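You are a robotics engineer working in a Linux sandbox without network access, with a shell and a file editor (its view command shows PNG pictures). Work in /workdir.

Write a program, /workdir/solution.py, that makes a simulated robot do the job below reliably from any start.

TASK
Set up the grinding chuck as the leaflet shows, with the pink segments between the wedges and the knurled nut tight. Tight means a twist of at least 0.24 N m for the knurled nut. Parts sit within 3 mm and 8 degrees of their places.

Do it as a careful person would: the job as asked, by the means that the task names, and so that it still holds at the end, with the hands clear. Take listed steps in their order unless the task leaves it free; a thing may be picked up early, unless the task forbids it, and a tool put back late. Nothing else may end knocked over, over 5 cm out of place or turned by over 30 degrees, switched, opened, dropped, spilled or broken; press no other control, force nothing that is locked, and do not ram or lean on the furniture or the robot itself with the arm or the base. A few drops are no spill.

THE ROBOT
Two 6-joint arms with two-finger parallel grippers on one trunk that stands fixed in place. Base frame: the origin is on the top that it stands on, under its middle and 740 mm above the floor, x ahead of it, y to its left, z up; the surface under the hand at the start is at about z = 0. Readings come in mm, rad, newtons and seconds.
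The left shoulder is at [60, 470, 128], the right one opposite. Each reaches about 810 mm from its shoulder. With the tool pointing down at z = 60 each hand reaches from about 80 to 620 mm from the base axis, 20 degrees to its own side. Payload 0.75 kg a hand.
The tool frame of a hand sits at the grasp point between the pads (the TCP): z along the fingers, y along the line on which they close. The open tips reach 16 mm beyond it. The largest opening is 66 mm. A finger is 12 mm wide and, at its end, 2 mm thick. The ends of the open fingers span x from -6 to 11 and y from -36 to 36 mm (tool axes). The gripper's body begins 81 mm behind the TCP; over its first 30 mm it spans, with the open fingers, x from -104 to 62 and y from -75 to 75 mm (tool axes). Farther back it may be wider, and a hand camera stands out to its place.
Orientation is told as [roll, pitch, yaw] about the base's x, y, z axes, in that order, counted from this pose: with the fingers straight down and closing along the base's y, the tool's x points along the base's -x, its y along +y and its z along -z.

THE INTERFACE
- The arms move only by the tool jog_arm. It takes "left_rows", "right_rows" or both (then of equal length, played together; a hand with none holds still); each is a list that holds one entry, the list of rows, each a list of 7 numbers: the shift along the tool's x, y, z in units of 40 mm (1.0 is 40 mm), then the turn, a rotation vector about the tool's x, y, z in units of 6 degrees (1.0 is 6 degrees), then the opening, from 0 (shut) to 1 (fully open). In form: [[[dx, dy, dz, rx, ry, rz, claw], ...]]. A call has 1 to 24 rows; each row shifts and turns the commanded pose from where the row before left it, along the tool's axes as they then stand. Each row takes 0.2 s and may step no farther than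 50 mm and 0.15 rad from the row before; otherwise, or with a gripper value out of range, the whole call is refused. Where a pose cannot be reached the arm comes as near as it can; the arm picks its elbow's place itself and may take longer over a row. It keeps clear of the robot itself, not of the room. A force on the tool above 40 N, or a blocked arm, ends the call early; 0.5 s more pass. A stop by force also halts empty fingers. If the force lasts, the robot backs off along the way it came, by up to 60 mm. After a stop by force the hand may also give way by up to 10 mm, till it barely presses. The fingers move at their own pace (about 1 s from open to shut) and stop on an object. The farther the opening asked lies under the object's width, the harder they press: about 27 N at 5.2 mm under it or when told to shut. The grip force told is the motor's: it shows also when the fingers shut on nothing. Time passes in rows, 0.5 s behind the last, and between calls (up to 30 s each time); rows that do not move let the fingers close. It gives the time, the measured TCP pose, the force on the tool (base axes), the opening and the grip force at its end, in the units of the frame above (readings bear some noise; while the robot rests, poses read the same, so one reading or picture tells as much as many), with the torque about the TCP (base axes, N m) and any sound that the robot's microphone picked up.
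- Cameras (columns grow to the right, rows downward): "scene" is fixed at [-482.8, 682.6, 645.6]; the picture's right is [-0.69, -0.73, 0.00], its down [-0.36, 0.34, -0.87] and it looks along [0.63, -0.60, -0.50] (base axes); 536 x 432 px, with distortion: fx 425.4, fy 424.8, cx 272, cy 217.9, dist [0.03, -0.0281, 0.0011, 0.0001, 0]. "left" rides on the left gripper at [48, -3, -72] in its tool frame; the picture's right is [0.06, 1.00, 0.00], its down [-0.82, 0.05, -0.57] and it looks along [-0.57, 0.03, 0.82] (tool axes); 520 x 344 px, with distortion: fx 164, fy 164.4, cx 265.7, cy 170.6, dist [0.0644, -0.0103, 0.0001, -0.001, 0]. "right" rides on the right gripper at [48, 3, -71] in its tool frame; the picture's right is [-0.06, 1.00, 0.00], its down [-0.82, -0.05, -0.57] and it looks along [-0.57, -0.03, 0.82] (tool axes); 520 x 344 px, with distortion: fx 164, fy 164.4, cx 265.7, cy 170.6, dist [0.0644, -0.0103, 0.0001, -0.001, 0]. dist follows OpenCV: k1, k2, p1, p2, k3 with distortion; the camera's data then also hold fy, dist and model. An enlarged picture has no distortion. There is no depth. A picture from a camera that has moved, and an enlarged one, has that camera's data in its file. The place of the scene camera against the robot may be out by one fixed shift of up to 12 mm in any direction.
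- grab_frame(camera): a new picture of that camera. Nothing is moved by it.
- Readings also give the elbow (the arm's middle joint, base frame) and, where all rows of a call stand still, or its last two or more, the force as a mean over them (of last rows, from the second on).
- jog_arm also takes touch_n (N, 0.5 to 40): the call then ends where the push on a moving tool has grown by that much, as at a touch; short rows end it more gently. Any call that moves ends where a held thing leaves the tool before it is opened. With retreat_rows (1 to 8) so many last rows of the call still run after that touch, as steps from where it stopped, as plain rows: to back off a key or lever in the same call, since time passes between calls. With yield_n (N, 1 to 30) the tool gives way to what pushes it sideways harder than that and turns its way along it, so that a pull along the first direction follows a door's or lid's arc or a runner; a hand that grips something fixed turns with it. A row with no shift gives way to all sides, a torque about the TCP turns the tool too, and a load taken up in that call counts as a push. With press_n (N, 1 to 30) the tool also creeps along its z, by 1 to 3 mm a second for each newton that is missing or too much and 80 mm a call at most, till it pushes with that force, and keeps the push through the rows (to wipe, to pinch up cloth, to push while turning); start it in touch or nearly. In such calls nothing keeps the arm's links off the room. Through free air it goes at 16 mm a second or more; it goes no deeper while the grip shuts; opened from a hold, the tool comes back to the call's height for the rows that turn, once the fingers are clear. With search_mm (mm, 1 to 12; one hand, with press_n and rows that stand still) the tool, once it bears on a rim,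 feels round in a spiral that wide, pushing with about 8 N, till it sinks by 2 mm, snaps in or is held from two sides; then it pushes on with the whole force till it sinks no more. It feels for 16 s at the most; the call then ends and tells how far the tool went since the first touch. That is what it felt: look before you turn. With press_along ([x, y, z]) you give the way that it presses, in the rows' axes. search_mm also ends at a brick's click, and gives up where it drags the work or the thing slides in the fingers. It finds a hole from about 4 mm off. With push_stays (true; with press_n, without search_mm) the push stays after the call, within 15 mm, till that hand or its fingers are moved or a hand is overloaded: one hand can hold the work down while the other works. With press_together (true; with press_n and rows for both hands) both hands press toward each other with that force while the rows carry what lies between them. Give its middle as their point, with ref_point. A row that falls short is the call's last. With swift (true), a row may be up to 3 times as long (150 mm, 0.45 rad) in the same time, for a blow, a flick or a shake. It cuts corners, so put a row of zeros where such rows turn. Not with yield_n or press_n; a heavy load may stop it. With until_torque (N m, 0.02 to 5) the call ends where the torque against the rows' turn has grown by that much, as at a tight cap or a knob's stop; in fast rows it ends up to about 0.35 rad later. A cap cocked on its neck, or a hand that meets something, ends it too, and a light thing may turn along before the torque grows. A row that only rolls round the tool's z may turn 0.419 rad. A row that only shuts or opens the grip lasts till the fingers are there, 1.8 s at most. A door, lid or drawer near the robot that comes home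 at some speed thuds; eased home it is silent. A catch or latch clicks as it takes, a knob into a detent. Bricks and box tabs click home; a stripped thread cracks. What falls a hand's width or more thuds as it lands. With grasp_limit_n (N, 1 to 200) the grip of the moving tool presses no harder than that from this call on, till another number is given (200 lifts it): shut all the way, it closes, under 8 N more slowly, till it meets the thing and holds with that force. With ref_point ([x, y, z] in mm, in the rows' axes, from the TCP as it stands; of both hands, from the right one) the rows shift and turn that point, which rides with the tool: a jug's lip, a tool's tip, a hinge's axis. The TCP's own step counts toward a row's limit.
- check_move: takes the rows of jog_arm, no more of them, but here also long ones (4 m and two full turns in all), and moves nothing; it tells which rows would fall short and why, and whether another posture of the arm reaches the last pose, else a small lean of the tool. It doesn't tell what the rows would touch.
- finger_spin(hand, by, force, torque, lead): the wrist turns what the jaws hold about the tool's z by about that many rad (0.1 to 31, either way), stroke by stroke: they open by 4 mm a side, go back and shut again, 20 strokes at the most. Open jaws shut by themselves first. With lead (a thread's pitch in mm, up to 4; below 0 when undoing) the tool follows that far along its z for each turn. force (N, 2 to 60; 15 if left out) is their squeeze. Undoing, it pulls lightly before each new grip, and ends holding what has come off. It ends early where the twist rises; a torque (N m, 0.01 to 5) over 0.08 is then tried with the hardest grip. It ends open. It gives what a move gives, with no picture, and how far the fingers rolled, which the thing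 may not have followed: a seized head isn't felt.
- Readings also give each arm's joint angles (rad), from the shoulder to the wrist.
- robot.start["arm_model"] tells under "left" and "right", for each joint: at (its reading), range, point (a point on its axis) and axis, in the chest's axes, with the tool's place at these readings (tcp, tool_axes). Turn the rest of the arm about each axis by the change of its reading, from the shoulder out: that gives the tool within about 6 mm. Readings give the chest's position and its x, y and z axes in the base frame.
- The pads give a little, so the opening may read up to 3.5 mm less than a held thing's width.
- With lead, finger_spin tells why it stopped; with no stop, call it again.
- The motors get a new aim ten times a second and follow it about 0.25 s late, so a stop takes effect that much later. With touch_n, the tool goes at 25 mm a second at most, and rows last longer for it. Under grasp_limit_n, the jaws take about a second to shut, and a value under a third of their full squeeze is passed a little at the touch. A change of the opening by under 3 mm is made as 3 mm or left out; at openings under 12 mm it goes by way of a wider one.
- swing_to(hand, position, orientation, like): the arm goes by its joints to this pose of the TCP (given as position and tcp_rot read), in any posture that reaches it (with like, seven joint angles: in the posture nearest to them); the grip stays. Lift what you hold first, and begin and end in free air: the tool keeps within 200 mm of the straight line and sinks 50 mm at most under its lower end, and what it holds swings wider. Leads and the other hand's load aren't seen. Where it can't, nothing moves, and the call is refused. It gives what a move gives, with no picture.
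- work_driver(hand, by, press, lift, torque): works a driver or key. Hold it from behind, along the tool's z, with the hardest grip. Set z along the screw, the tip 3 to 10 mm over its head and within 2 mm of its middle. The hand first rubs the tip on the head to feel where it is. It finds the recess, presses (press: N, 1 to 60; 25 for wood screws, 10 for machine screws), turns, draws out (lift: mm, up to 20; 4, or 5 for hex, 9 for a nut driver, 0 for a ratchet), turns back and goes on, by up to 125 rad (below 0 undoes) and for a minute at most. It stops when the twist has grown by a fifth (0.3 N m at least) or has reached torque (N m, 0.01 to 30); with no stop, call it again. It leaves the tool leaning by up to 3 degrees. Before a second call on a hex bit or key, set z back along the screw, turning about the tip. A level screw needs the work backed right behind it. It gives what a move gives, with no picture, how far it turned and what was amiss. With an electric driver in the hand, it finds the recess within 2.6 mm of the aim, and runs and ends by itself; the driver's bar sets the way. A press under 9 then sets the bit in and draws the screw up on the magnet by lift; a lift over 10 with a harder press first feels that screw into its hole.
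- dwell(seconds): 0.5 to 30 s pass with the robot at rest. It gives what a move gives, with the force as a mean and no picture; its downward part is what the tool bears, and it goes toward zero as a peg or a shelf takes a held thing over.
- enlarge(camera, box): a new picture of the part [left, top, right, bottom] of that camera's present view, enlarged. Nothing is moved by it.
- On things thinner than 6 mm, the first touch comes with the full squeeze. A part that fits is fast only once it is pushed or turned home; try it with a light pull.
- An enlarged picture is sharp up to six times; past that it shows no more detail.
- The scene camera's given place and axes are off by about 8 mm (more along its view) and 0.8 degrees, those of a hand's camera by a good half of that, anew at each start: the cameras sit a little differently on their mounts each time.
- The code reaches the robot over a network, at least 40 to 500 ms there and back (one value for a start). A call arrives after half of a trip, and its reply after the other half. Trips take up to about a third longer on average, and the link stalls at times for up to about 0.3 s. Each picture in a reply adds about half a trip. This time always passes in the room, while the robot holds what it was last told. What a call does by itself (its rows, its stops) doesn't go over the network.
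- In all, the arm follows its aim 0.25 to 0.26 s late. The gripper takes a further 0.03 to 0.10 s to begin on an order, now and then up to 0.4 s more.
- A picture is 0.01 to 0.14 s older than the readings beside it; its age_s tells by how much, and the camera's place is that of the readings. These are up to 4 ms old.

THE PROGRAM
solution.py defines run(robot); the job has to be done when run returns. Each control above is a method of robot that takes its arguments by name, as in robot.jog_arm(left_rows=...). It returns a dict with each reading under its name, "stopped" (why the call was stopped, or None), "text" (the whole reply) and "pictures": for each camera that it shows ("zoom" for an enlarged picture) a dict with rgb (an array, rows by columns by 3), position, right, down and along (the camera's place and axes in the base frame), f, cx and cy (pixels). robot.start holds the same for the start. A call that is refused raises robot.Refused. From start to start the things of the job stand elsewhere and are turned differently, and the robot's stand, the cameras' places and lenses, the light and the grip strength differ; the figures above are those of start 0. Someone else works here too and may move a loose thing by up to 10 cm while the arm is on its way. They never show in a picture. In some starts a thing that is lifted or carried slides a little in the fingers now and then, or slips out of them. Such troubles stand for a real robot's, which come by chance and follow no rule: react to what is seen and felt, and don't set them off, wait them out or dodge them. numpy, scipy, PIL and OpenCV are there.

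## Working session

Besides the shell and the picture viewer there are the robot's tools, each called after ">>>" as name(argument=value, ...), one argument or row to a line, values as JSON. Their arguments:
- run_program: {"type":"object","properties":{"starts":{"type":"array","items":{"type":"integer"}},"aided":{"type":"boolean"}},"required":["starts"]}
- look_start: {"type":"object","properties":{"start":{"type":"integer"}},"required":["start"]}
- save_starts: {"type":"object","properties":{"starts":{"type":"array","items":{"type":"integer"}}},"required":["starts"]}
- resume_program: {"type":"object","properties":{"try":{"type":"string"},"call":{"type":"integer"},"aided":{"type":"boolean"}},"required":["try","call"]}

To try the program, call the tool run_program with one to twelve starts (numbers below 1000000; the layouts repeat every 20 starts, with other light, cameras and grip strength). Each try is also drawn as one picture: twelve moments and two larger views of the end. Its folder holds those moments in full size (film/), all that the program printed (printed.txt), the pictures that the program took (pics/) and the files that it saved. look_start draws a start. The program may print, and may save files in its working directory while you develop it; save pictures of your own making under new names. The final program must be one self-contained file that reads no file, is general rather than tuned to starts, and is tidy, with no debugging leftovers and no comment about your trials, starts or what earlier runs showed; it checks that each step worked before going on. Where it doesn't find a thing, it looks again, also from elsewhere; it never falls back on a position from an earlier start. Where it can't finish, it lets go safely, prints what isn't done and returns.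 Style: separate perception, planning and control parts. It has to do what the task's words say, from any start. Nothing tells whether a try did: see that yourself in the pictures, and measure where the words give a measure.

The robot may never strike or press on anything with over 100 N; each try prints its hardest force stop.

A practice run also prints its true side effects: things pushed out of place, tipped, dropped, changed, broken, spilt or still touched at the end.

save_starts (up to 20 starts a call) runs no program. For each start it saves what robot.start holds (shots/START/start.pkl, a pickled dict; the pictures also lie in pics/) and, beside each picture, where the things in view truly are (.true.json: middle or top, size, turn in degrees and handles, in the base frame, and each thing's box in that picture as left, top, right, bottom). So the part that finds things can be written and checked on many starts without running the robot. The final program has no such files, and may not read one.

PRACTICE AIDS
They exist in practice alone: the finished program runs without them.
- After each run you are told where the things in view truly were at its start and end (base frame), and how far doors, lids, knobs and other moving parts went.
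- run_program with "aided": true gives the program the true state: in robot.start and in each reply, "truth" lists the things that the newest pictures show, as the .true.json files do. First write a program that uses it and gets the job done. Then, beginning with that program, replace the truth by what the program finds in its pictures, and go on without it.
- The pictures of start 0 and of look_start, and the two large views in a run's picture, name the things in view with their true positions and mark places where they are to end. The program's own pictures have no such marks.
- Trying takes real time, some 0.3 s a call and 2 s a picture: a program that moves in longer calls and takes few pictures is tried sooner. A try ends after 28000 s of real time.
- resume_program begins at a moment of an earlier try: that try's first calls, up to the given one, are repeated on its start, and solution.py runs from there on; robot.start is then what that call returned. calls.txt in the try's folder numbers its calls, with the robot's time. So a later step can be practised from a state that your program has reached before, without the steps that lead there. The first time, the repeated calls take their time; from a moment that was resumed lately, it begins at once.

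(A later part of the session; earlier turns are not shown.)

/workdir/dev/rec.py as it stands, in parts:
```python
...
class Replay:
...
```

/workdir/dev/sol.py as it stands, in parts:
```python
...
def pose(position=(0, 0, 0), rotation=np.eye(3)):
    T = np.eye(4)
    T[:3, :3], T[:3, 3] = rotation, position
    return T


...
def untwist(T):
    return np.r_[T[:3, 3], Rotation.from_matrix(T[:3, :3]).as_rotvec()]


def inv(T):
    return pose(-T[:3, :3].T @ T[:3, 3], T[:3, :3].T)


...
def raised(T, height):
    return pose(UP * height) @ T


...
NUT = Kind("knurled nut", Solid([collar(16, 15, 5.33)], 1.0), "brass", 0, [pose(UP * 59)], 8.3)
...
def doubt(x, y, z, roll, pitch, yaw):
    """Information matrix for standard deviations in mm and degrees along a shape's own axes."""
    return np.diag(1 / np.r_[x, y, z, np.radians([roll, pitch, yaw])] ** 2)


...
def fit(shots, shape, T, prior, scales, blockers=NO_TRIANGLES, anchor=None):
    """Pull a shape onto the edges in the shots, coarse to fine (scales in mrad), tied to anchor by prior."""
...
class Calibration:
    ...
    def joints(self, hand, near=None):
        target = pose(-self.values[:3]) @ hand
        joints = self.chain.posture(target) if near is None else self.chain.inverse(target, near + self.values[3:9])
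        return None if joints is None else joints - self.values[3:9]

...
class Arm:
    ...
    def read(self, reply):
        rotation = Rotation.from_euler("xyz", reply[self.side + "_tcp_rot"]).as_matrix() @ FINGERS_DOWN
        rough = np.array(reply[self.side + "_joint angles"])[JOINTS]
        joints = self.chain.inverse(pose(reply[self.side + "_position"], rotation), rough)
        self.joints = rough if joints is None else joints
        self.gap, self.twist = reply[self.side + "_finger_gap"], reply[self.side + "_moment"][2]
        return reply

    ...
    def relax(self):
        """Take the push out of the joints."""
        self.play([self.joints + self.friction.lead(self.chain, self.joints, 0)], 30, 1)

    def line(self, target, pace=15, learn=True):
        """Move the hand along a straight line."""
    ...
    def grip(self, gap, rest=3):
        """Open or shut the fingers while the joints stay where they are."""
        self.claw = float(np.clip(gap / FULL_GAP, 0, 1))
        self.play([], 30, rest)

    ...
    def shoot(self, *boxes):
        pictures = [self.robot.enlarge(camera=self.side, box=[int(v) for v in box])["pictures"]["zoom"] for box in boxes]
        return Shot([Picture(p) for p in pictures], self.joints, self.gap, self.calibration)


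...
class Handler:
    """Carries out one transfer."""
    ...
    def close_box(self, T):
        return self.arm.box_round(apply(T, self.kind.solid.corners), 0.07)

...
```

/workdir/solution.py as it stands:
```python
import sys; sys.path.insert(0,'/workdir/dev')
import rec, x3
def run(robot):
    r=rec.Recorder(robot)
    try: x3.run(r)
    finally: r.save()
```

>>> run_program(
  starts=[56],
  aided=true,
)

```text
start 56: the program crashed; ended at 1163 s after 638 calls; force stops 0; side effects: none; picture: runs/012_start56/film.png
truly, at the start (base frame, mm): steel wedge middle [21.0, -192.0, 11.0], turned 19.0 degrees; grinding segment middle [136.0, 237.0, 32.0], turned 10.0 degrees; steel wedge middle [188.0, -199.0, 11.0], turned -18.0 degrees; grinding segment middle [-4.0, 159.0, 32.0], turned -40.0 degrees; steel wedge middle [86.0, -267.0, 11.0], turned 15.0 degrees; grinding segment middle [10.0, 225.0, 32.0], turned 12.0 degrees; steel wedge middle [185.0, -133.0, 11.0], turned 34.0 degrees; grinding segment middle [194.0, 199.0, 32.0], turned -112.0 degrees; steel wedge middle [119.0, -196.0, 11.0], turned 18.0 degrees; grinding segment middle [135.0, 153.0, 32.0], turned -8.0 degrees; steel wedge middle [74.0, -205.0, 11.0], turned 161.0 degrees; grinding segment middle [60.0, 311.0, 32.0], turned 21.0 degrees; star clamp middle [246.0, 369.0, 8.0], turned -59.0 degrees; thick washer middle [195.0, -321.0, 4.0], turned -59.0 degrees; knurled nut middle [181.0, -269.0, 8.0], turned -80.0 degrees; leaflet middle [390.0, -71.0, 133.0], turned -88.0 degrees
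truly, at the end (base frame, mm): steel wedge middle [165.0, -59.0, 25.0], turned -90.0 degrees; grinding segment middle [135.0, 52.0, 46.0], turned 121.0 degrees; steel wedge middle [165.0, 60.0, 25.0], turned 90.0 degrees; grinding segment middle [225.0, 0.0, 46.0], turned 0.0 degrees; steel wedge middle [217.0, 30.0, 25.0], turned 31.0 degrees; grinding segment middle [135.0, -51.0, 46.0], turned -120.0 degrees; steel wedge middle [113.0, -30.0, 25.0], turned -149.0 degrees; grinding segment middle [105.0, 1.0, 46.0], turned 180.0 degrees; steel wedge middle [217.0, -30.0, 25.0], turned -29.0 degrees; grinding segment middle [195.0, -52.0, 46.0], turned -60.0 degrees; steel wedge middle [113.0, 30.0, 25.0], turned 150.0 degrees; grinding segment middle [195.0, 52.0, 46.0], turned 60.0 degrees; star clamp middle [165.0, 1.0, 44.0], turned -90.0 degrees; thick washer middle [166.0, 1.0, 56.0], turned -62.0 degrees; knurled nut middle [165.0, 0.0, 74.0], turned 112.0 degrees; chuck body middle [165.0, 0.0, 34.0], turned -90.0 degrees
oint angles: [1.347, 0.483, 0.0, 1.353, 0.024, 1.297, 3.056]
right_elbow: [103.1, -283.1, 365.9]
chest position: [-0.0, 0.1, 127.9]
chest axes: [[1.0, 0.0, 0.0], [0.0, 1.0, 0.0], [0.0, 0.0, 1.0]]
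fingers rolled: 0.593
strokes: 3
stopped: the arm has no room for the strokes
time_s: 1129.2
left_position: [194.4, 376.1, 251.8]
left_tcp_rot: [-0.037, 0.012, -1.609]
left_contact_force: [1.0, 0.5, 0.5]
left_moment: [0.03, -0.02, 0.01]
left_finger_gap: 39.5
left_grasp_force: 0.1
left_joint angles: [0.599, -0.618, 0.0, 2.04, 0.009, 1.758, -1.009]
left_elbow: [-44.2, 541.0, 407.0]
right_position: [163.1, 2.9, 87.1]
right_tcp_rot: [-0.032, 0.014, -1.726]
right_contact_force: [-5.6, -9.5, 0.6]
right_moment: [0.42, -0.24, -0.01]
right_finger_gap: 31.3
right_grasp_force: 14.2
right_joint angles: [1.342, 0.483, 0.0, 1.354, 0.033, 1.292, 3.058]
right_elbow: [103.1, -283.1, 365.9]
chest position: [-0.0, 0.1, 127.9]
chest axes: [[1.0, 0.0, 0.0], [0.0, 1.0, 0.0], [0.0, 0.0, 1.0]]
fingers rolled: 0.052
strokes: 3
stopped: the arm has no room for the strokes
time_s: 1156.2
left_position: [194.4, 376.1, 251.8]
left_tcp_rot: [-0.037, 0.012, -1.609]
left_contact_force: [-0.2, -0.2, -0.3]
left_moment: [0.0, 0.02, 0.02]
left_finger_gap: 39.5
left_grasp_force: 0.1
left_joint angles: [0.599, -0.618, 0.0, 2.04, 0.009, 1.758, -1.011]
left_elbow: [-44.2, 541.0, 407.0]
right_position: [163.3, 2.7, 87.6]
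right_tcp_rot: [-0.045, 0.014, -1.735]
right_contact_force: [-3.9, -8.2, -0.1]
right_moment: [0.4, -0.28, 0.04]
right_finger_gap: 31.3
right_grasp_force: 13.9
right_joint angles: [1.337, 0.482, 0.0, 1.356, 0.047, 1.292, 3.058]
right_elbow: [104.1, -282.9, 365.9]
chest position: [-0.0, 0.1, 127.9]
chest axes: [[1.0, 0.0, 0.0], [0.0, 1.0, 0.0], [0.0, 0.0, 1.0]]
fingers rolled: 0.052
strokes: 3
stopped: the arm has no room for the strokes
Traceback (most recent call last):
  File "solution.py", line 5, in run
    try: x3.run(r)
         ~~~~~~^^^
  File "/workdir/dev/x3.py", line 30, in run
    for a in arms: a.follow(plan_route(w,a,parked_pose(a)))
                            ~~~~~~~~~~^^^^^^^^^^^^^^^^^^^^
  File "/workdir/dev/sol.py", line 1028, in plan_route
    raise Trouble(f"there is no free way for the {arm.side} arm")
sol.Trouble: there is no free way for the right arm
```

```bash
cd /workdir; cat runs/012_start56/trace.txt | head -70
```

```text
80 parts 15
80 steel wedge right 2 0 0 [  73.4 -206.1]
84  part 0.81 [0.3 0.5 0.1 0.  0.2 0. ] [  73.  -206.5   -0.2]
86  part 0.8 [-0.2  0.3 -0.2 -0.   0.1  0.1] [  73.1 -206.8   -0.4]
92  held 0.8 [-0.1  1.  -0.6  0.   0.2 -0. ] 19.9
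95  held 0.82 [-0.1  1.1 -0.3 -0.   0.3 -0.1] 19.9
95  chuck 0.71 620 [ 0.1 -0.6 -0.2 -0.  -0.1  0. ]
95  aim [ 1.  -0.2 30.6 -0.4 -0.3 -0.3]
100  held 0.83 [-0.1  1.1 -0.3  0.   0.2 -0. ] 19.9
100  chuck 0.7 612 [ 0.2 -0.3 -0.2 -0.  -0.2 -0. ]
100  aim [-0.1  0.3 24.   0.1 -0.2 -0. ]
106  lower 0.4 [0.2, 9.3, 14.2]
108  held 0.85 [-0.   1.2 -0.4  0.4 -0.1 -0. ] 19.9
108  chuck 0.69 457 [ 0.1 -0.4 -0.2 -0.1 -0.1 -0. ]
108  aim [ 0.1 -0.2  0.3  0.1 -0.2 -0.1]
113  chuck 0.71 828 [-0.2 -0.5 -0.6 -0.1 -0.   0.1]
113  check 0.88 [ 0.1 -0.3  0.9  0.1 -0.1 -0.1]
113 steel wedge right 3 3 0 [ 185.6 -135. ]
116  part 0.86 [-0.7 -0.2 -0.1 -0.2  0.2 -0.1] [ 185.1 -135.5   -0. ]
118  part 0.84 [-0.2 -0.1 -0.1 -0.1  0.   0.1] [ 185.  -135.7   -0.1]
125  held 0.81 [-0.1  0.4  0.3 -0.1  0.1 -0.1] 19.9
129  held 0.81 [-0.   0.5  0.4  0.1  0.  -0.2] 19.9
129  chuck 0.71 658 [ 0.2 -0.4 -0.4  0.   0.  -0. ]
129  aim [ 0.  -0.5 26.1 -0.   0.1  0.1]
135  lower 0.6 [-0.6, 3.1, 12.8]
137  held 0.83 [-0.1  0.5  0.2  0.2  0.1 -0.2] 19.9
137  chuck 0.68 501 [ 0.4 -0.7 -0.1 -0.  -0.1 -0. ]
137  aim [0.1 0.5 0.2 0.1 0.1 0.2]
142  chuck 0.71 947 [ 0.2 -0.6 -0.3 -0.1  0.  -0.1]
142  check 0.87 [0.  0.6 0.7 0.1 0.2 0.3]
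142 steel wedge right 1 2 0 [ 187.8 -201.7]
145  part 0.85 [-0.7  0.1 -0.4 -0.  -0.1  0.4] [ 187.2 -201.4    0.1]
147  part 0.81 [ 0.2 -0.3 -0.1 -0.  -0.1 -0. ] [ 187.2 -201.8    0.1]
153  held 0.82 [ 0.3 -0.3 -0.1 -0.  -0.3 -0.4] 19.9
157  held 0.77 [ 0.2 -0.2  0.3  0.2 -0.1 -0.2] 19.9
157  chuck 0.71 550 [ 0.2  0.4  0.   0.1 -0.1 -0.1]
157  aim [-2.2 -1.  23.   0.2  0.1  0.4]
161  held 0.78 [ 0.2 -0.3  0.4  0.2 -0.1 -0.2] 19.9
161  chuck 0.72 532 [-0.1  0.1 -0.2 -0.  -0.1  0. ]
161  aim [ 0.2 -0.3 24.1 -0.1  0.1 -0.1]
167  lower 0.6 [4.9, 25.9, -0.2]
169  held 0.77 [ 0.2 -0.2  0.3  0.3 -0.1 -0.2] 19.9
169  chuck 0.72 429 [-0.1  0.1 -0.2 -0.  -0.2 -0. ]
169  aim [ 0.2 -0.3  0.6 -0.  -0.   0.2]
174  chuck 0.7 748 [-0.3  0.3 -0.4  0.  -0.1 -0.1]
174  check 0.85 [ 0.3 -0.2  0.8 -0.   0.1  0.2]
174 steel wedge right 4 1 0 [  21.  -192.2]
178  part 0.8 [-0.3 -0.8  0.7 -0.1 -0.   0. ] [  21.  -193.1   -0.5]
180  part 0.78 [ 0.3  0.  -0.1 -0.1 -0.1 -0.1] [  21.3 -193.    -0.7]
189  held 0.81 [ 0.1 -0.5  0.2  0.1  0.2 -0.1] 19.9
192  held 0.82 [ 0.  -0.5  0.3  0.2  0.4 -0.2] 19.9
192  chuck 0.6 1003 [ 0.5 -0.8  0.1  0.   0.1  0. ]
192  aim [-0.4 -1.7 27.5  0.   0.6  0.2]
195  held 0.83 [ 0.1 -0.5  0.2  0.1  0.4 -0.2] 19.9
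195  chuck 0.59 970 [-0.  -0.9 -0.  -0.   0.1  0.1]
195  aim [ 0.4  0.3 25.   0.   0.   0.2]
201  lower 0.6 [1.7, 5.9, 13.4]
203  held 0.87 [ 0.1 -0.5  0.2  0.2  0.2 -0.1] 19.9
203  chuck 0.62 728 [ 0.7 -0.5  0.3  0.2  0.2  0. ]
203  aim [-0.5 -0.1  0.5  0.1 -0.5  0.1]
208  chuck 0.64 1223 [-0.  -0.6 -0.4  0.1  0.1  0.1]
208  check 0.85 [-0.6 -0.2  1.   0.2 -0.3  0.1]
208 steel wedge right 0 0 0 [  85.9 -268.9]
211  part 0.77 [-0.5 -0.4 -0.3 -0.2 -0.   0.3] [  85.5 -269.4    0.2]
213  part 0.77 [ 0.  -0.  -0.2 -0.1 -0.1  0. ] [  85.6 -269.5   -0.1]
220  held 0.78 [ 0.3 -0.1  0.   0.3 -0.5  0. ] 19.9
224  held 0.84 [ 0.3 -0.2  0.2  0.3 -0.4 -0.1] 19.9
224  chuck 0.62 834 [ 0.2  0.4 -0.3 -0.3 -0.3  0.5]
224  aim [-1.  -2.2 27.6  0.4  0.  -0.8]
234  held 0.86 [ 0.3 -0.2  0.2  0.3 -0.3 -0.1] 19.9
```

```bash
cd /workdir; grep -vE "chuck|part 0" runs/012_start56/trace.txt | tail -n +60 | grep -vE " held" | head -90; grep -E "fingers rolled|strokes|stopped|right_joint|right_pos|time_s|right_mom|right_finger|right_contact" runs/012_start56/printed.txt | head -24; tail -8 runs/012_start56/calls.txt | cut -c1-200
```

```text
293  lower 0.0 [-0.7, 1.4, 10.9]
295  aim [ 0.1 -0.3 -0.1  0.1 -0.  -0.1]
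300  check 0.85 [-0.3  0.   0.5  0.3  0.1  0.3]
300 pink segment left 3 0 0 [198.3 196. ]
317  aim [-0.2  0.5 29.6  1.6 -0.1 -0. ]
321  aim [ 0.1  0.4 31.1  0.   0.  -0.1]
328  lower 0.5 [2.3, -7.7, 13.0]
330  aim [ 0.1 -0.5 -0.  -0.2  0.1 -0.2]
335  check 0.78 [-0.1 -0.8 -0.3 -0.5  0.5 -0.5]
335 pink segment left 2 2 0 [141.4 234.4]
352  aim [-0.8  2.  30.7 -0.1 -0.7 -0.1]
357  aim [-0.9 -0.4 32.1  0.   0.   0.2]
362  aim [ 0.2  0.  29.6  0.1  0.  -0.3]
369  lower 0.7 [1.2, -5.5, 13.9]
371  aim [-0.5  0.5  1.   0.1 -0.1  0.1]
376  check 0.75 [-0.4  0.6  0.6  0.1  0.3  0.1]
376 pink segment left 1 2 0 [ 67.3 310.3]
391  aim [ 2.8  0.6 30.2  0.3 -0.  -0.7]
398  aim [-0.3 -0.8 31.8 -0.2  0.2  0.1]
405  lower -0.2 [2.0, -5.0, 13.4]
407  aim [-0.5  0.4 -0.4  0.4  0.1 -0.1]
412  check 0.79 [-0.5  0.2  0.6  0.4 -0.  -0.1]
412 pink segment left 4 3 0 [ 15.  225.1]
429  aim [-0.1 -0.7 28.  -0.2  0.4 -0.4]
432  aim [-0.3 -0.  29.8 -0.2 -0.1 -0.2]
439  lower 0.4 [2.3, -15.9, 15.2]
441  aim [ 0.6  0.2 -0.1  0.2  0.3  0. ]
446  check 0.75 [ 0.   0.3  0.6  0.8 -0.   0.1]
446 pink segment left 5 1 0 [138.8 150.6]
461  aim [ 1.5  0.5 38.3 -0.2 -1.4 -0.1]
471  aim [-0.5  0.6 30.5  0.1  0.2  0.1]
478  lower 1.1 [0.8, -2.8, 7.9]
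480  aim [ 0.6  0.   0.9 -0.   0.2 -0. ]
485  check 0.83 [ 0.6  0.4  1.2 -0.  -0.4  0.2]
485 pink segment left 0 0 0 [  0.2 159. ]
503  aim [ 3.2  0.9 32.1 -0.3  0.   0.3]
513  aim [ 0.1  1.  29.9  0.3 -0.1 -0.2]
518  aim [ 0.  -0.2 31.  -0.  -0.  -0.1]
525  lower 0.1 [1.2, -2.6, 11.3]
527  aim [ 0.1 -0.4  0.8 -0.3 -0.3  0.1]
532  check 0.76 [-0.1 -0.3  0.6  0.   0.   0.3]
532 star clamp left 0 0 0 [252.8 365. ]
547  aim [-1.2  0.7 48.4  0.2  0.3  0. ]
554  aim [-0.  -0.6 53.2 -0.2 -0.2 -0.1]
566  lower 0.2 [2.5, -12.2, 14.8]
568  aim [ 0.  -0.   1.4 -0.6 -0.5  0.4]
573  check 0.61 [-0.5  0.7  0.8 -0.6  0.1  0.1]
573 thick washer right 0 0 0 [ 194.  -322.3]
590  aim [ 1.7 -0.5 24.7  0.2 -0.3  0.5]
594  aim [-0.2  0.2 26.7  0.3  0.1  0.1]
600  lower 0.2 [-0.8, -11.0, 3.1]
602  aim [ 0.2  0.  -0.2 -0.   0.   0. ]
607  check 0.8 [ 0.3  0.3  0.6  0.6 -0.3  0.1]
607 knurled nut right 0 0 0 [ 180.  -270.2]
621  aim [ 1.5 -0.4 16.9  0.1 -0.2  0.7]
624  aim [-0.2  0.3 16.8 -0.1  0.2  0.7]
627  lower -0.7 [-0.1, 5.7, 10.1]
629  aim [-0.5 -0.4  7.6 -0.  -0.3  0.4]
638  check 0.82 [ 0.5  0.6  8.1 -0.6  0.4 -0.3]
time_s: 1074.7
right_position: [162.4, 2.2, 87.0]
right_contact_force: [0.0, 6.9, 3.5]
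right_moment: [-0.43, -0.19, 0.06]
right_finger_gap: 31.3
right_joint angles: [1.351, 0.485, 0.0, 1.353, 0.014, 1.297, 3.058]
fingers rolled: 2.321
strokes: 5
stopped: the arm has no room for the strokes
time_s: 1102.7
right_position: [162.6, 2.0, 87.3]
right_contact_force: [-3.0, 0.9, 0.3]
right_moment: [-0.16, -0.24, -0.03]
right_finger_gap: 31.3
right_joint angles: [1.347, 0.483, 0.0, 1.353, 0.024, 1.297, 3.056]
fingers rolled: 0.593
strokes: 3
stopped: the arm has no room for the strokes
time_s: 1129.2
right_position: [163.1, 2.9, 87.1]
right_contact_force: [-5.6, -9.5, 0.6]
right_moment: [0.42, -0.24, -0.01]
right_finger_gap: 31.3
right_joint angles: [1.342, 0.483, 0.0, 1.354, 0.033, 1.292, 3.058]
631 1102.7 s finger_spin
632 1129.2 s finger_spin
633 1156.2 s finger_spin
634 1157.6 s jog_arm
635 1159.3 s jog_arm
636 1161.2 s jog_arm
637 1161.7 s enlarge
638 1162.4 s enlarge
```

View /workdir/runs/012_start56/film.png

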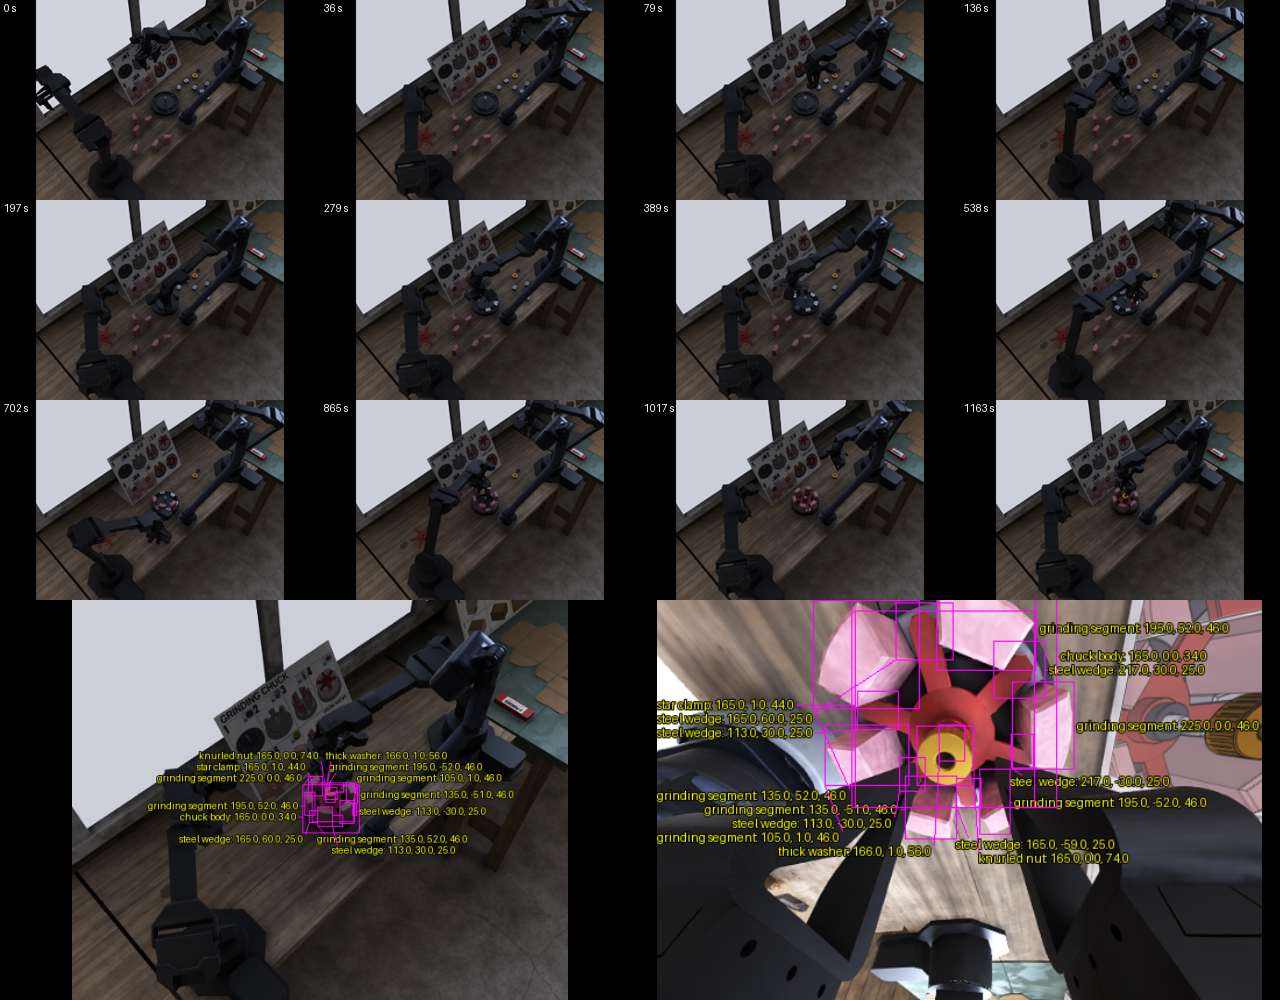

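```bash
cd /workdir; cat >> dev/rec.py <<'E'
def _shared():
    import sol
    d={f'k{i}':k for i,k in enumerate(sol.KINDS)}
    for i,k in enumerate(sol.KINDS):
        d[f's{i}']=k.solid
    return d
def dump(obj,path):
    S={id(v):k for k,v in _shared().items()}
    class P(pickle.Pickler):
        def persistent_id(s,o): return 'robot' if isinstance(o,(Recorder,Replay)) else S.get(id(o))
    with open(path,'wb') as f: P(f).dump(obj)
def undump(path,robot):
    S=dict(_shared(),robot=robot)
    class U(pickle.Unpickler):
        def persistent_load(s,k): return S[k]
    return U(open(path,'rb')).load()
E
cat > dev/u10.py <<'E'
import sys; sys.path[:0]=['/workdir/dev']
import rec,sol,x3,time,os
os.chdir('/tmp')
r=rec.Replay('/workdir/runs/012_start56/log.pkl')
def stop(h): rec.dump(h,'/workdir/dev/nut56.pkl'); print(r.i); raise SystemExit
sol.Handler.screw_down=stop
x3.run(r)
E
time timeout 550 python3 dev/u10.py; sed -n 628,631p runs/012_start56/calls.txt; python3 - <<'E'
import pickle
log,_=pickle.load(open('/workdir/runs/012_start56/log.pkl','rb'))
for i in (627,629,630): print(i,log[i][0],log[i][2]['time_s'],log[i][2]['right_joint angles'],log[i][2]['right_position'])
print(log[630][2]['text'][:200]); print(log[630][2].keys())
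E
```

```text
629
628 1045.3 s enlarge
629 1045.9 s enlarge
630 1074.7 s finger_spin
631 1102.7 s finger_spin
627 jog_arm 1044.9 [1.356, 0.485, 0.0, 1.349, 0.0, 1.293, 0.335] [163.3, 4.3, 87.8]
real	0m32.041s
user	0m45.435s
sys	0m2.007s
Traceback (most recent call last):
  File "<stdin>", line 3, in <module>
KeyError: 'time_s'
```

```bash
cd /workdir; cat > dev/x4.py <<'E'
from sol import *
import sol, rec
np.set_printoptions(precision=2,suppress=True,linewidth=200)
def run(r):
    h=rec.undump('/workdir/dev/nut56.pkl',r); a=h.arm; w=h.world; D=lambda T:untwist(T)*[1,1,1,57.3,57.3,57.3]
    def roll(to,step=0.35,**o):
        ang=to-a.command[5]; n=int(abs(ang)/step)+1
        rep=a.read(r.jog_arm(right_rows=[[[0,0,0,0,0,np.degrees(ang/n)/6,a.claw]]*n],**o)); a.command=a.command.copy(); a.command[5]=to
        print(' roll',round(to,2),round(a.joints[5],3),rep['stopped'],rep['right_moment'],rep['right_contact_force'],a.gap,(inv(w.chuck)@a.hand)[:3,3],[t['centre'] for t in rep.get('truth') or [] if 'nut' in t['name']],rep.get('sound',''))
        return rep
    def look():
        T=w.chuck@pose([0,0,64]); s=a.shoot(h.close_box(T)); f=fit([s],NUT.solid,T,doubt(2,2,5,3,3,1),(25,12,6,3,2)); print('  nut',round(f.score,2),D(inv(w.chuck)@f.pose),[t['centre'] for t in r.truth if 'nut' in t['name']])
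    look(); roll(2.9); look()
    for i in range(8):
        a.grip(42,1); roll(-2.9); look(); a.grip(0,1); rep=roll(2.9,until_torque=0.25)
        if rep['stopped']: print(rep['text']); break
    look()
E
sed -i 's/x3/x4/g' solution.py
```

```text
(no output)
```

>>> resume_program(
  try="012_start56",
  call=629,
  aided=true,
)

```text
start 56: the program ran to its end; ended at 1127 s after 34 calls; force stops 0; side effects: chuck nut is still touched; picture: runs/013_start56/film.png
truly, at the start (base frame, mm): steel wedge middle [21.0, -192.0, 11.0], turned 19.0 degrees; grinding segment middle [136.0, 237.0, 32.0], turned 10.0 degrees; steel wedge middle [188.0, -199.0, 11.0], turned -18.0 degrees; grinding segment middle [-4.0, 159.0, 32.0], turned -40.0 degrees; steel wedge middle [86.0, -267.0, 11.0], turned 15.0 degrees; grinding segment middle [10.0, 225.0, 32.0], turned 12.0 degrees; steel wedge middle [185.0, -133.0, 11.0], turned 34.0 degrees; grinding segment middle [194.0, 199.0, 32.0], turned -112.0 degrees; steel wedge middle [119.0, -196.0, 11.0], turned 18.0 degrees; grinding segment middle [135.0, 153.0, 32.0], turned -8.0 degrees; steel wedge middle [74.0, -205.0, 11.0], turned 161.0 degrees; grinding segment middle [60.0, 311.0, 32.0], turned 21.0 degrees; star clamp middle [246.0, 369.0, 8.0], turned -59.0 degrees; thick washer middle [195.0, -321.0, 4.0], turned -59.0 degrees; knurled nut middle [181.0, -269.0, 8.0], turned -80.0 degrees; leaflet middle [390.0, -71.0, 133.0], turned -88.0 degrees
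truly, at the end (base frame, mm): steel wedge middle [165.0, -60.0, 25.0], turned -90.0 degrees; grinding segment middle [135.0, 52.0, 46.0], turned 120.0 degrees; steel wedge middle [165.0, 60.0, 25.0], turned 90.0 degrees; grinding segment middle [225.0, -1.0, 46.0], turned 0.0 degrees; steel wedge middle [217.0, 30.0, 25.0], turned 30.0 degrees; grinding segment middle [135.0, -51.0, 46.0], turned -120.0 degrees; steel wedge middle [113.0, -30.0, 25.0], turned -149.0 degrees; grinding segment middle [105.0, 1.0, 46.0], turned 180.0 degrees; steel wedge middle [217.0, -30.0, 25.0], turned -29.0 degrees; grinding segment middle [195.0, -52.0, 46.0], turned -60.0 degrees; steel wedge middle [113.0, 30.0, 25.0], turned 150.0 degrees; grinding segment middle [195.0, 51.0, 46.0], turned 60.0 degrees; star clamp middle [165.0, 1.0, 44.0], turned -90.0 degrees; knurled nut middle [165.0, 0.0, 67.0], turned -144.0 degrees; chuck body middle [165.0, 0.0, 34.0], turned -90.0 degrees; leaflet middle [390.0, -71.0, 133.0], turned -88.0 degrees
.39] [[165.0, 0.0, 73.0]] 
 roll -2.9 -2.887 None [0.42, -0.01, -0.08] [-1.8, -7.9, -1.5] 42.0 [ 0.24  0.18 83.1 ] [[165.0, 0.0, 73.0]] 
  nut 0.84 [ 0.12  0.4  64.98 -0.12  0.02  0.07] [[165.0, 0.0, 73.0]]
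 roll 2.9 2.886 None [-0.44, 0.32, 0.03] [1.2, 4.9, 4.6] 31.1 [-0.16  0.18 81.81] [[165.0, 0.0, 72.0]] 
 roll -2.9 -2.889 None [-0.11, 0.02, -0.02] [-0.1, -2.0, 1.6] 42.0 [ 0.15 -0.02 81.71] [[165.0, 0.0, 72.0]] 
  nut 0.84 [-0.1   0.32 63.53 -0.16  0.04 -0.01] [[165.0, 0.0, 72.0]]
 roll 2.9 2.889 None [-0.18, 0.25, 0.02] [1.2, -1.4, 0.3] 31.1 [-0.25 -0.03 80.72] [[165.0, 0.0, 70.0]] 
 roll -2.9 -2.891 None [0.16, -0.11, 0.03] [-0.9, -2.6, -0.4] 42.0 [ 0.25 -0.33 80.02] [[165.0, 0.0, 70.0]] 
  nut 0.83 [ 0.12  0.16 62.16 -0.25  0.01  0.02] [[165.0, 0.0, 70.0]]
 roll 2.9 2.885 None [0.47, -0.02, 0.03] [-1.1, -6.3, 0.2] 31.1 [ 0.05 -0.13 78.92] [[165.0, 0.0, 69.0]] 
 roll -2.9 -2.891 None [-0.26, 0.12, 0.01] [1.8, 9.0, 0.9] 42.0 [ 0.05 -0.23 78.93] [[165.0, 0.0, 69.0]] 
  nut 0.82 [ 0.11  0.25 60.82 -0.29  0.01  0.1 ] [[165.0, 0.0, 69.0]]
 roll 2.9 2.884 None [0.48, -0.03, 0.04] [-2.7, -9.5, 0.6] 31.1 [ 0.05 -0.23 77.93] [[165.0, 0.0, 68.0]] 
 roll -2.9 -2.885 None [-0.22, 0.14, -0.05] [2.0, 7.9, 1.9] 42.0 [ 0.15 -0.53 78.34] [[165.0, 0.0, 68.0]] 
  nut 0.82 [-0.11  0.38 59.47 -0.2   0.01 -0.01] [[165.0, 0.0, 68.0]]
 roll 2.9 2.177 stopped in row 17 (right hand): the torque grew by the amount asked; the commanded pose is now the measured one [0.53, -0.06, -0.3] [-1.9, -7.8, 0.2] 31.3 [ 0.05 -0.33 78.53] [[165.0, 0.0, 67.0]] 
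time_s: 1125.8
left_position: [194.4, 376.3, 251.9]
left_tcp_rot: [-0.037, 0.012, -1.609]
left_contact_force: [0.1, 0.2, -0.4]
left_moment: [0.02, 0.0, 0.03]
left_finger_gap: 39.5
left_grasp_force: 0.0
left_joint angles: [0.599, -0.618, 0.0, 2.04, 0.009, 1.758, -1.009]
left_elbow: [-44.0, 541.0, 407.1]
right_position: [162.6, 2.9, 78.3]
right_tcp_rot: [0.005, -0.002, -0.818]
right_contact_force: [-1.9, -7.8, 0.2]
right_moment: [0.53, -0.06, -0.3]
right_finger_gap: 31.3
right_grasp_force: 22.8
right_joint angles: [1.36, 0.497, 0.0, 1.361, -0.005, 1.279, 2.178]
right_elbow: [100.9, -279.0, 362.9]
right joints allow a turn about the tool's z of: [0.873, -5.061]
chest position: [-0.0, 0.1, 127.9]
chest axes: [[1.0, 0.0, 0.0], [0.0, 1.0, 0.0], [0.0, 0.0, 1.0]]
stopped in row 17 (right hand): the torque grew by the amount asked; the commanded pose is now the measured one
  nut 0.86 [-0.55  0.   59.2  -0.21 -0.16 -0.07] [[165.0, 0.0, 67.0]]
```

```bash
cd /workdir; python3 - <<'E'
s=open('dev/x4.py').read()
a=s.index("    look(); roll(2.9)")
s=s[:a]+'''    P=print; import builtins; builtins.print=lambda *x,**k:None
    roll(2.9)
    for i in range(8):
        a.grip(42,1); roll(-2.9); a.grip(0,1); rep=roll(2.9,until_torque=0.15)
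        if rep['stopped']: break
    P('stop',a.joints[5],rep['right_moment'][2]); a.command=a.joints.copy(); a.grip(42,1); roll(-1.0); a.grip(0,1)
    for k in range(16):
        rep=a.read(r.jog_arm(right_rows=[[[0,0,0,0,0,np.degrees(.04)/6,0]]+[[0]*7]*3])); a.command[5]+=.04
        P(round(a.command[5],3),round(a.joints[5],3),rep['right_moment'][2],rep['right_grasp_force'],[t['yaw'] for t in rep['truth'] if 'nut' in t['name']],[l for l in rep['text'].split('\\n') if 'sound' in l or 'heard' in l or 'stop' in l])
        if k%4==3:
            s=a.shoot(h.close_box(w.chuck@pose([0,0,60]))); P('   yaw',[t['yaw'] for t in r.truth if 'nut' in t['name']])
    a.relax(); a.grip(45,1); a.line(raised(a.hand,60))
'''
open('dev/x4.py','w').write(s)
E
```

```text
(no output)
```

>>> resume_program(
  try="012_start56",
  call=629,
  aided=true,
)

```text
start 56: the program ran to its end; ended at 1160 s after 51 calls; force stops 0; side effects: none; picture: runs/014_start56/film.png
truly, at the start (base frame, mm): steel wedge middle [21.0, -192.0, 11.0], turned 19.0 degrees; grinding segment middle [136.0, 237.0, 32.0], turned 10.0 degrees; steel wedge middle [188.0, -199.0, 11.0], turned -18.0 degrees; grinding segment middle [-4.0, 159.0, 32.0], turned -40.0 degrees; steel wedge middle [86.0, -267.0, 11.0], turned 15.0 degrees; grinding segment middle [10.0, 225.0, 32.0], turned 12.0 degrees; steel wedge middle [185.0, -133.0, 11.0], turned 34.0 degrees; grinding segment middle [194.0, 199.0, 32.0], turned -112.0 degrees; steel wedge middle [119.0, -196.0, 11.0], turned 18.0 degrees; grinding segment middle [135.0, 153.0, 32.0], turned -8.0 degrees; steel wedge middle [74.0, -205.0, 11.0], turned 161.0 degrees; grinding segment middle [60.0, 311.0, 32.0], turned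 21.0 degrees; star clamp middle [246.0, 369.0, 8.0], turned -59.0 degrees; thick washer middle [195.0, -321.0, 4.0], turned -59.0 degrees; knurled nut middle [181.0, -269.0, 8.0], turned -80.0 degrees; leaflet middle [390.0, -71.0, 133.0], turned -88.0 degrees
truly, at the end (base frame, mm): steel wedge middle [165.0, -59.0, 25.0], turned -90.0 degrees; grinding segment middle [135.0, 52.0, 46.0], turned 120.0 degrees; steel wedge middle [165.0, 60.0, 25.0], turned 90.0 degrees; grinding segment middle [225.0, -1.0, 46.0], turned 0.0 degrees; steel wedge middle [217.0, 30.0, 25.0], turned 30.0 degrees; grinding segment middle [135.0, -51.0, 46.0], turned -120.0 degrees; steel wedge middle [113.0, -30.0, 25.0], turned -149.0 degrees; grinding segment middle [105.0, 1.0, 46.0], turned 180.0 degrees; steel wedge middle [217.0, -30.0, 25.0], turned -30.0 degrees; grinding segment middle [195.0, -52.0, 46.0], turned -60.0 degrees; steel wedge middle [113.0, 30.0, 25.0], turned 150.0 degrees; grinding segment middle [195.0, 51.0, 46.0], turned 60.0 degrees; star clamp middle [165.0, 1.0, 44.0], turned -90.0 degrees; thick washer middle [166.0, 0.0, 56.0], turned -68.0 degrees; knurled nut middle [165.0, 0.0, 67.0], turned -154.0 degrees; chuck body middle [165.0, 0.0, 34.0], turned -90.0 degrees
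stop -2.0305006824716676 -0.23
-0.96 -0.993 0.23 22.1 [-135.0] []
-0.92 -0.959 0.27 22.0 [-137.0] []
-0.88 -0.919 0.24 21.7 [-139.0] []
-0.84 -0.88 0.24 21.8 [-141.0] []
   yaw [-141.0]
-0.8 -0.837 0.28 21.7 [-142.0] []
-0.76 -0.798 0.18 22.5 [-142.0] []
-0.72 -0.758 0.25 21.8 [-143.0] []
-0.68 -0.721 0.3 22.2 [-144.0] []
   yaw [-144.0]
-0.64 -0.68 0.28 21.6 [-146.0] []
-0.6 -0.645 0.28 22.3 [-147.0] []
-0.56 -0.601 0.34 22.4 [-149.0] []
-0.52 -0.565 0.32 22.1 [-150.0] []
   yaw [-150.0]
-0.48 -0.527 0.35 21.9 [-151.0] []
-0.44 -0.483 0.33 21.5 [-152.0] []
-0.4 -0.444 0.37 22.6 [-153.0] []
-0.36 -0.401 0.31 22.1 [-154.0] []
   yaw [-154.0]
```

```bash
cd /workdir; python3 - <<'E'
s=open('dev/x4.py').read()
a=s.index("    for k in range(16):")
s=s[:a]+'''    for k in range(24):
        rep=a.read(r.jog_arm(right_rows=[[[0,0,0,0,0,np.degrees(.06)/6,0]]*2+[[0]*7]*3])); a.command[5]+=.12
        P(round(a.command[5]-a.joints[5],3),rep['right_moment'][2],[t['yaw'] for t in rep['truth'] if 'nut' in t['name']],[l for l in rep['text'].split('\\n') if 'sound' in l or 'heard' in l or 'stop' in l] or '',end='; ')
    for k in range(4): P(r.dwell(seconds=1.0)['right_moment'])
    a.relax(); P(r.reply['right_moment']); a.grip(45,1); P(r.reply['right_moment']); a.line(raised(a.hand,60))
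'''
s=s.replace("roll(-1.0)","roll(-2.0)")
open('dev/x4.py','w').write(s)
E
```

```text
(no output)
```

>>> resume_program(
  try="012_start56",
  call=629,
  aided=true,
)

```text
start 56: the program ran to its end; ended at 1182 s after 59 calls; force stops 0; side effects: none; picture: runs/015_start56/film.png
truly, at the start (base frame, mm): steel wedge middle [21.0, -192.0, 11.0], turned 19.0 degrees; grinding segment middle [136.0, 237.0, 32.0], turned 10.0 degrees; steel wedge middle [188.0, -199.0, 11.0], turned -18.0 degrees; grinding segment middle [-4.0, 159.0, 32.0], turned -40.0 degrees; steel wedge middle [86.0, -267.0, 11.0], turned 15.0 degrees; grinding segment middle [10.0, 225.0, 32.0], turned 12.0 degrees; steel wedge middle [185.0, -133.0, 11.0], turned 34.0 degrees; grinding segment middle [194.0, 199.0, 32.0], turned -112.0 degrees; steel wedge middle [119.0, -196.0, 11.0], turned 18.0 degrees; grinding segment middle [135.0, 153.0, 32.0], turned -8.0 degrees; steel wedge middle [74.0, -205.0, 11.0], turned 161.0 degrees; grinding segment middle [60.0, 311.0, 32.0], turned 21.0 degrees; star clamp middle [246.0, 369.0, 8.0], turned -59.0 degrees; thick washer middle [195.0, -321.0, 4.0], turned -59.0 degrees; knurled nut middle [181.0, -269.0, 8.0], turned -80.0 degrees; leaflet middle [390.0, -71.0, 133.0], turned -88.0 degrees
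truly, at the end (base frame, mm): steel wedge middle [165.0, -60.0, 25.0], turned -90.0 degrees; grinding segment middle [135.0, 52.0, 46.0], turned 120.0 degrees; steel wedge middle [165.0, 60.0, 25.0], turned 90.0 degrees; grinding segment middle [225.0, -1.0, 46.0], turned 0.0 degrees; steel wedge middle [217.0, 30.0, 25.0], turned 30.0 degrees; grinding segment middle [135.0, -51.0, 46.0], turned -120.0 degrees; steel wedge middle [113.0, -30.0, 25.0], turned -149.0 degrees; grinding segment middle [105.0, 1.0, 46.0], turned 179.0 degrees; steel wedge middle [217.0, -30.0, 25.0], turned -30.0 degrees; grinding segment middle [195.0, -52.0, 46.0], turned -60.0 degrees; steel wedge middle [113.0, 30.0, 25.0], turned 150.0 degrees; grinding segment middle [195.0, 51.0, 46.0], turned 60.0 degrees; star clamp middle [165.0, 1.0, 44.0], turned -90.0 degrees; thick washer middle [166.0, 0.0, 56.0], turned -71.0 degrees; knurled nut middle [165.0, 0.0, 67.0], turned -163.0 degrees; chuck body middle [165.0, 0.0, 34.0], turned -90.0 degrees
stop -1.4693511388520037 -0.25
0.042 0.25 [-144.0] ; 0.039 0.23 [-146.0] ; 0.042 0.28 [-147.0] ; 0.047 0.24 [-148.0] ; 0.031 0.16 [-148.0] ; 0.039 0.24 [-149.0] ; 0.041 0.21 [-149.0] ; 0.045 0.28 [-150.0] ; 0.042 0.26 [-151.0] ; 0.048 0.26 [-151.0] ; 0.05 0.34 [-152.0] ; 0.047 0.23 [-152.0] ; 0.05 0.33 [-153.0] ; 0.047 0.24 [-153.0] ; 0.041 0.26 [-154.0] ; 0.045 0.26 [-154.0] ; 0.041 0.21 [-155.0] ; 0.047 0.26 [-155.0] ; 0.032 0.2 [-156.0] ; 0.043 0.31 [-156.0] ; 0.042 0.24 [-157.0] ; 0.046 0.31 [-158.0] ; 0.052 0.42 [-159.0] ; 0.046 0.33 [-163.0] ; [0.47, 0.02, 0.18]
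[0.58, 0.08, 0.16]
[0.54, 0.09, 0.14]
[0.47, 0.07, 0.13]
[0.18, -0.15, -0.17]
[0.01, 0.11, -0.03]
```

```bash
cd /workdir; python3 - <<'E'
s=open('dev/x4.py').read()
a=s.index("    P('stop'")
s=s[:a]+'''    Y=lambda rep:[t['yaw'] for t in rep['truth'] if 'nut' in t['name']][0]
    P('stop',a.joints[5],Y(rep)); a.command=a.joints.copy(); a.grip(42,1); roll(-1.0); a.grip(0,1); roll(-2.8,.1)
    for k in range(36):
        rep=a.read(r.jog_arm(right_rows=[[[0,0,0,0,0,np.degrees(.08)/6,0]]])); a.command[5]+=.08
        P(round(a.command[5]-a.joints[5],3),rep['right_moment'][2],Y(rep),round(a.gap,1),end='; ')
    for tq,step in((.3,.05),(.35,.05),(.4,.05),(.4,.15),(.5,.2)):
        a.grip(42,1); roll(-2.0); a.grip(0,1); q=a.joints[5]
        rep=a.read(r.jog_arm(right_rows=[[[0,0,0,0,0,np.degrees(step)/6,0]]*20],until_torque=tq)); a.command[5]=a.joints[5]
        P('\\n',tq,step,round(a.joints[5]-q,2),rep['stopped'] and 'STOP',rep['right_moment'],rep['right_contact_force'],Y(rep),end='')
    a.grip(42,1); roll(-1.0)
    rep=a.read(r.finger_spin(hand='right',by=2.0,force=60,torque=0.4,lead=1.5)); P('\\n',rep['text'].split('chest axes')[1][50:],rep['right_moment'],Y(rep),a.joints[5],rep['right_grasp_force'])
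    a.command=a.joints.copy(); a.grip(45,1); a.line(raised(a.hand,60))
'''
open('dev/x4.py','w').write(s)
E
```

```text
(no output)
```

>>> resume_program(
  try="012_start56",
  call=629,
  aided=true,
)

```text
start 56: the program ran to its end; ended at 1254 s after 90 calls; force stops 0; side effects: none; picture: runs/016_start56/film.png
truly, at the start (base frame, mm): steel wedge middle [21.0, -192.0, 11.0], turned 19.0 degrees; grinding segment middle [136.0, 237.0, 32.0], turned 10.0 degrees; steel wedge middle [188.0, -199.0, 11.0], turned -18.0 degrees; grinding segment middle [-4.0, 159.0, 32.0], turned -40.0 degrees; steel wedge middle [86.0, -267.0, 11.0], turned 15.0 degrees; grinding segment middle [10.0, 225.0, 32.0], turned 12.0 degrees; steel wedge middle [185.0, -133.0, 11.0], turned 34.0 degrees; grinding segment middle [194.0, 199.0, 32.0], turned -112.0 degrees; steel wedge middle [119.0, -196.0, 11.0], turned 18.0 degrees; grinding segment middle [135.0, 153.0, 32.0], turned -8.0 degrees; steel wedge middle [74.0, -205.0, 11.0], turned 161.0 degrees; grinding segment middle [60.0, 311.0, 32.0], turned 21.0 degrees; star clamp middle [246.0, 369.0, 8.0], turned -59.0 degrees; thick washer middle [195.0, -321.0, 4.0], turned -59.0 degrees; knurled nut middle [181.0, -269.0, 8.0], turned -80.0 degrees; leaflet middle [390.0, -71.0, 133.0], turned -88.0 degrees
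truly, at the end (base frame, mm): steel wedge middle [165.0, -61.0, 25.0], turned -90.0 degrees; grinding segment middle [136.0, 51.0, 46.0], turned 120.0 degrees; steel wedge middle [166.0, 59.0, 25.0], turned 89.0 degrees; grinding segment middle [225.0, -2.0, 46.0], turned 0.0 degrees; steel wedge middle [217.0, 28.0, 25.0], turned 30.0 degrees; grinding segment middle [135.0, -52.0, 46.0], turned -120.0 degrees; steel wedge middle [113.0, -31.0, 25.0], turned -150.0 degrees; grinding segment middle [106.0, 0.0, 46.0], turned 179.0 degrees; steel wedge middle [217.0, -32.0, 25.0], turned -30.0 degrees; grinding segment middle [195.0, -54.0, 46.0], turned -60.0 degrees; steel wedge middle [114.0, 29.0, 25.0], turned 149.0 degrees; grinding segment middle [196.0, 50.0, 46.0], turned 59.0 degrees; star clamp middle [165.0, 0.0, 44.0], turned -91.0 degrees; thick washer middle [166.0, -1.0, 56.0], turned -74.0 degrees; knurled nut middle [165.0, -1.0, 67.0], turned -173.0 degrees; chuck body middle [165.0, -1.0, 34.0], turned -91.0 degrees
stop -2.0307410730975253 -133.0
0.02 0.09 -34.0 31.1; 0.014 0.11 -39.0 31.1; 0.017 0.07 -43.0 31.1; 0.02 0.12 -48.0 31.1; 0.022 0.08 -52.0 31.1; 0.016 0.07 -57.0 31.1; 0.024 0.12 -61.0 31.1; 0.019 0.0 -66.0 31.1; 0.015 0.05 -71.0 31.1; 0.019 0.09 -75.0 31.1; 0.017 0.05 -80.0 31.1; 0.023 0.11 -84.0 31.1; 0.021 0.08 -89.0 31.1; 0.019 0.11 -93.0 31.1; 0.024 0.08 -98.0 31.1; 0.014 0.03 -103.0 31.1; 0.019 0.09 -107.0 31.1; 0.022 0.11 -112.0 31.1; 0.023 0.11 -116.0 31.1; 0.026 0.15 -120.0 31.1; 0.023 0.21 -125.0 31.1; 0.025 0.18 -130.0 31.1; 0.032 0.26 -134.0 31.1; 0.036 0.28 -138.0 31.1; 0.035 0.32 -139.0 31.3; 0.039 0.33 -142.0 31.3; 0.037 0.33 -146.0 31.3; 0.037 0.38 -149.0 31.3; 0.042 0.4 -151.0 31.3; 0.04 0.36 -154.0 31.3; 0.043 0.46 -158.0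 31.3; 0.034 0.37 -159.0 31.1; 0.047 0.49 -159.0 31.1; 0.033 0.25 -160.0 31.3; 0.039 0.32 -160.0 31.1; 0.027 0.2 -160.0 31.3; 
 0.3 0.05 0.98 None [0.45, 0.03, 0.27] [-0.7, 0.0, -1.0] -163.0
 0.35 0.05 0.97 None [-0.38, 0.05, 0.33] [3.2, 16.9, 5.9] -165.0
 0.4 0.05 0.97 None [-0.41, 0.01, 0.33] [2.2, 11.2, 4.0] -167.0
 0.4 0.15 2.97 None [0.0, -0.07, 0.35] [0.6, 4.4, 3.4] -169.0
 0.5 0.2 3.98 None [0.35, 0.0, 0.04] [-5.3, -2.3, -0.6] -172.0
 0]]
fingers rolled: 2.007
strokes: 2 [-0.4, -0.01, 0.03] -173.0 1.0110785825309265 0.1
```

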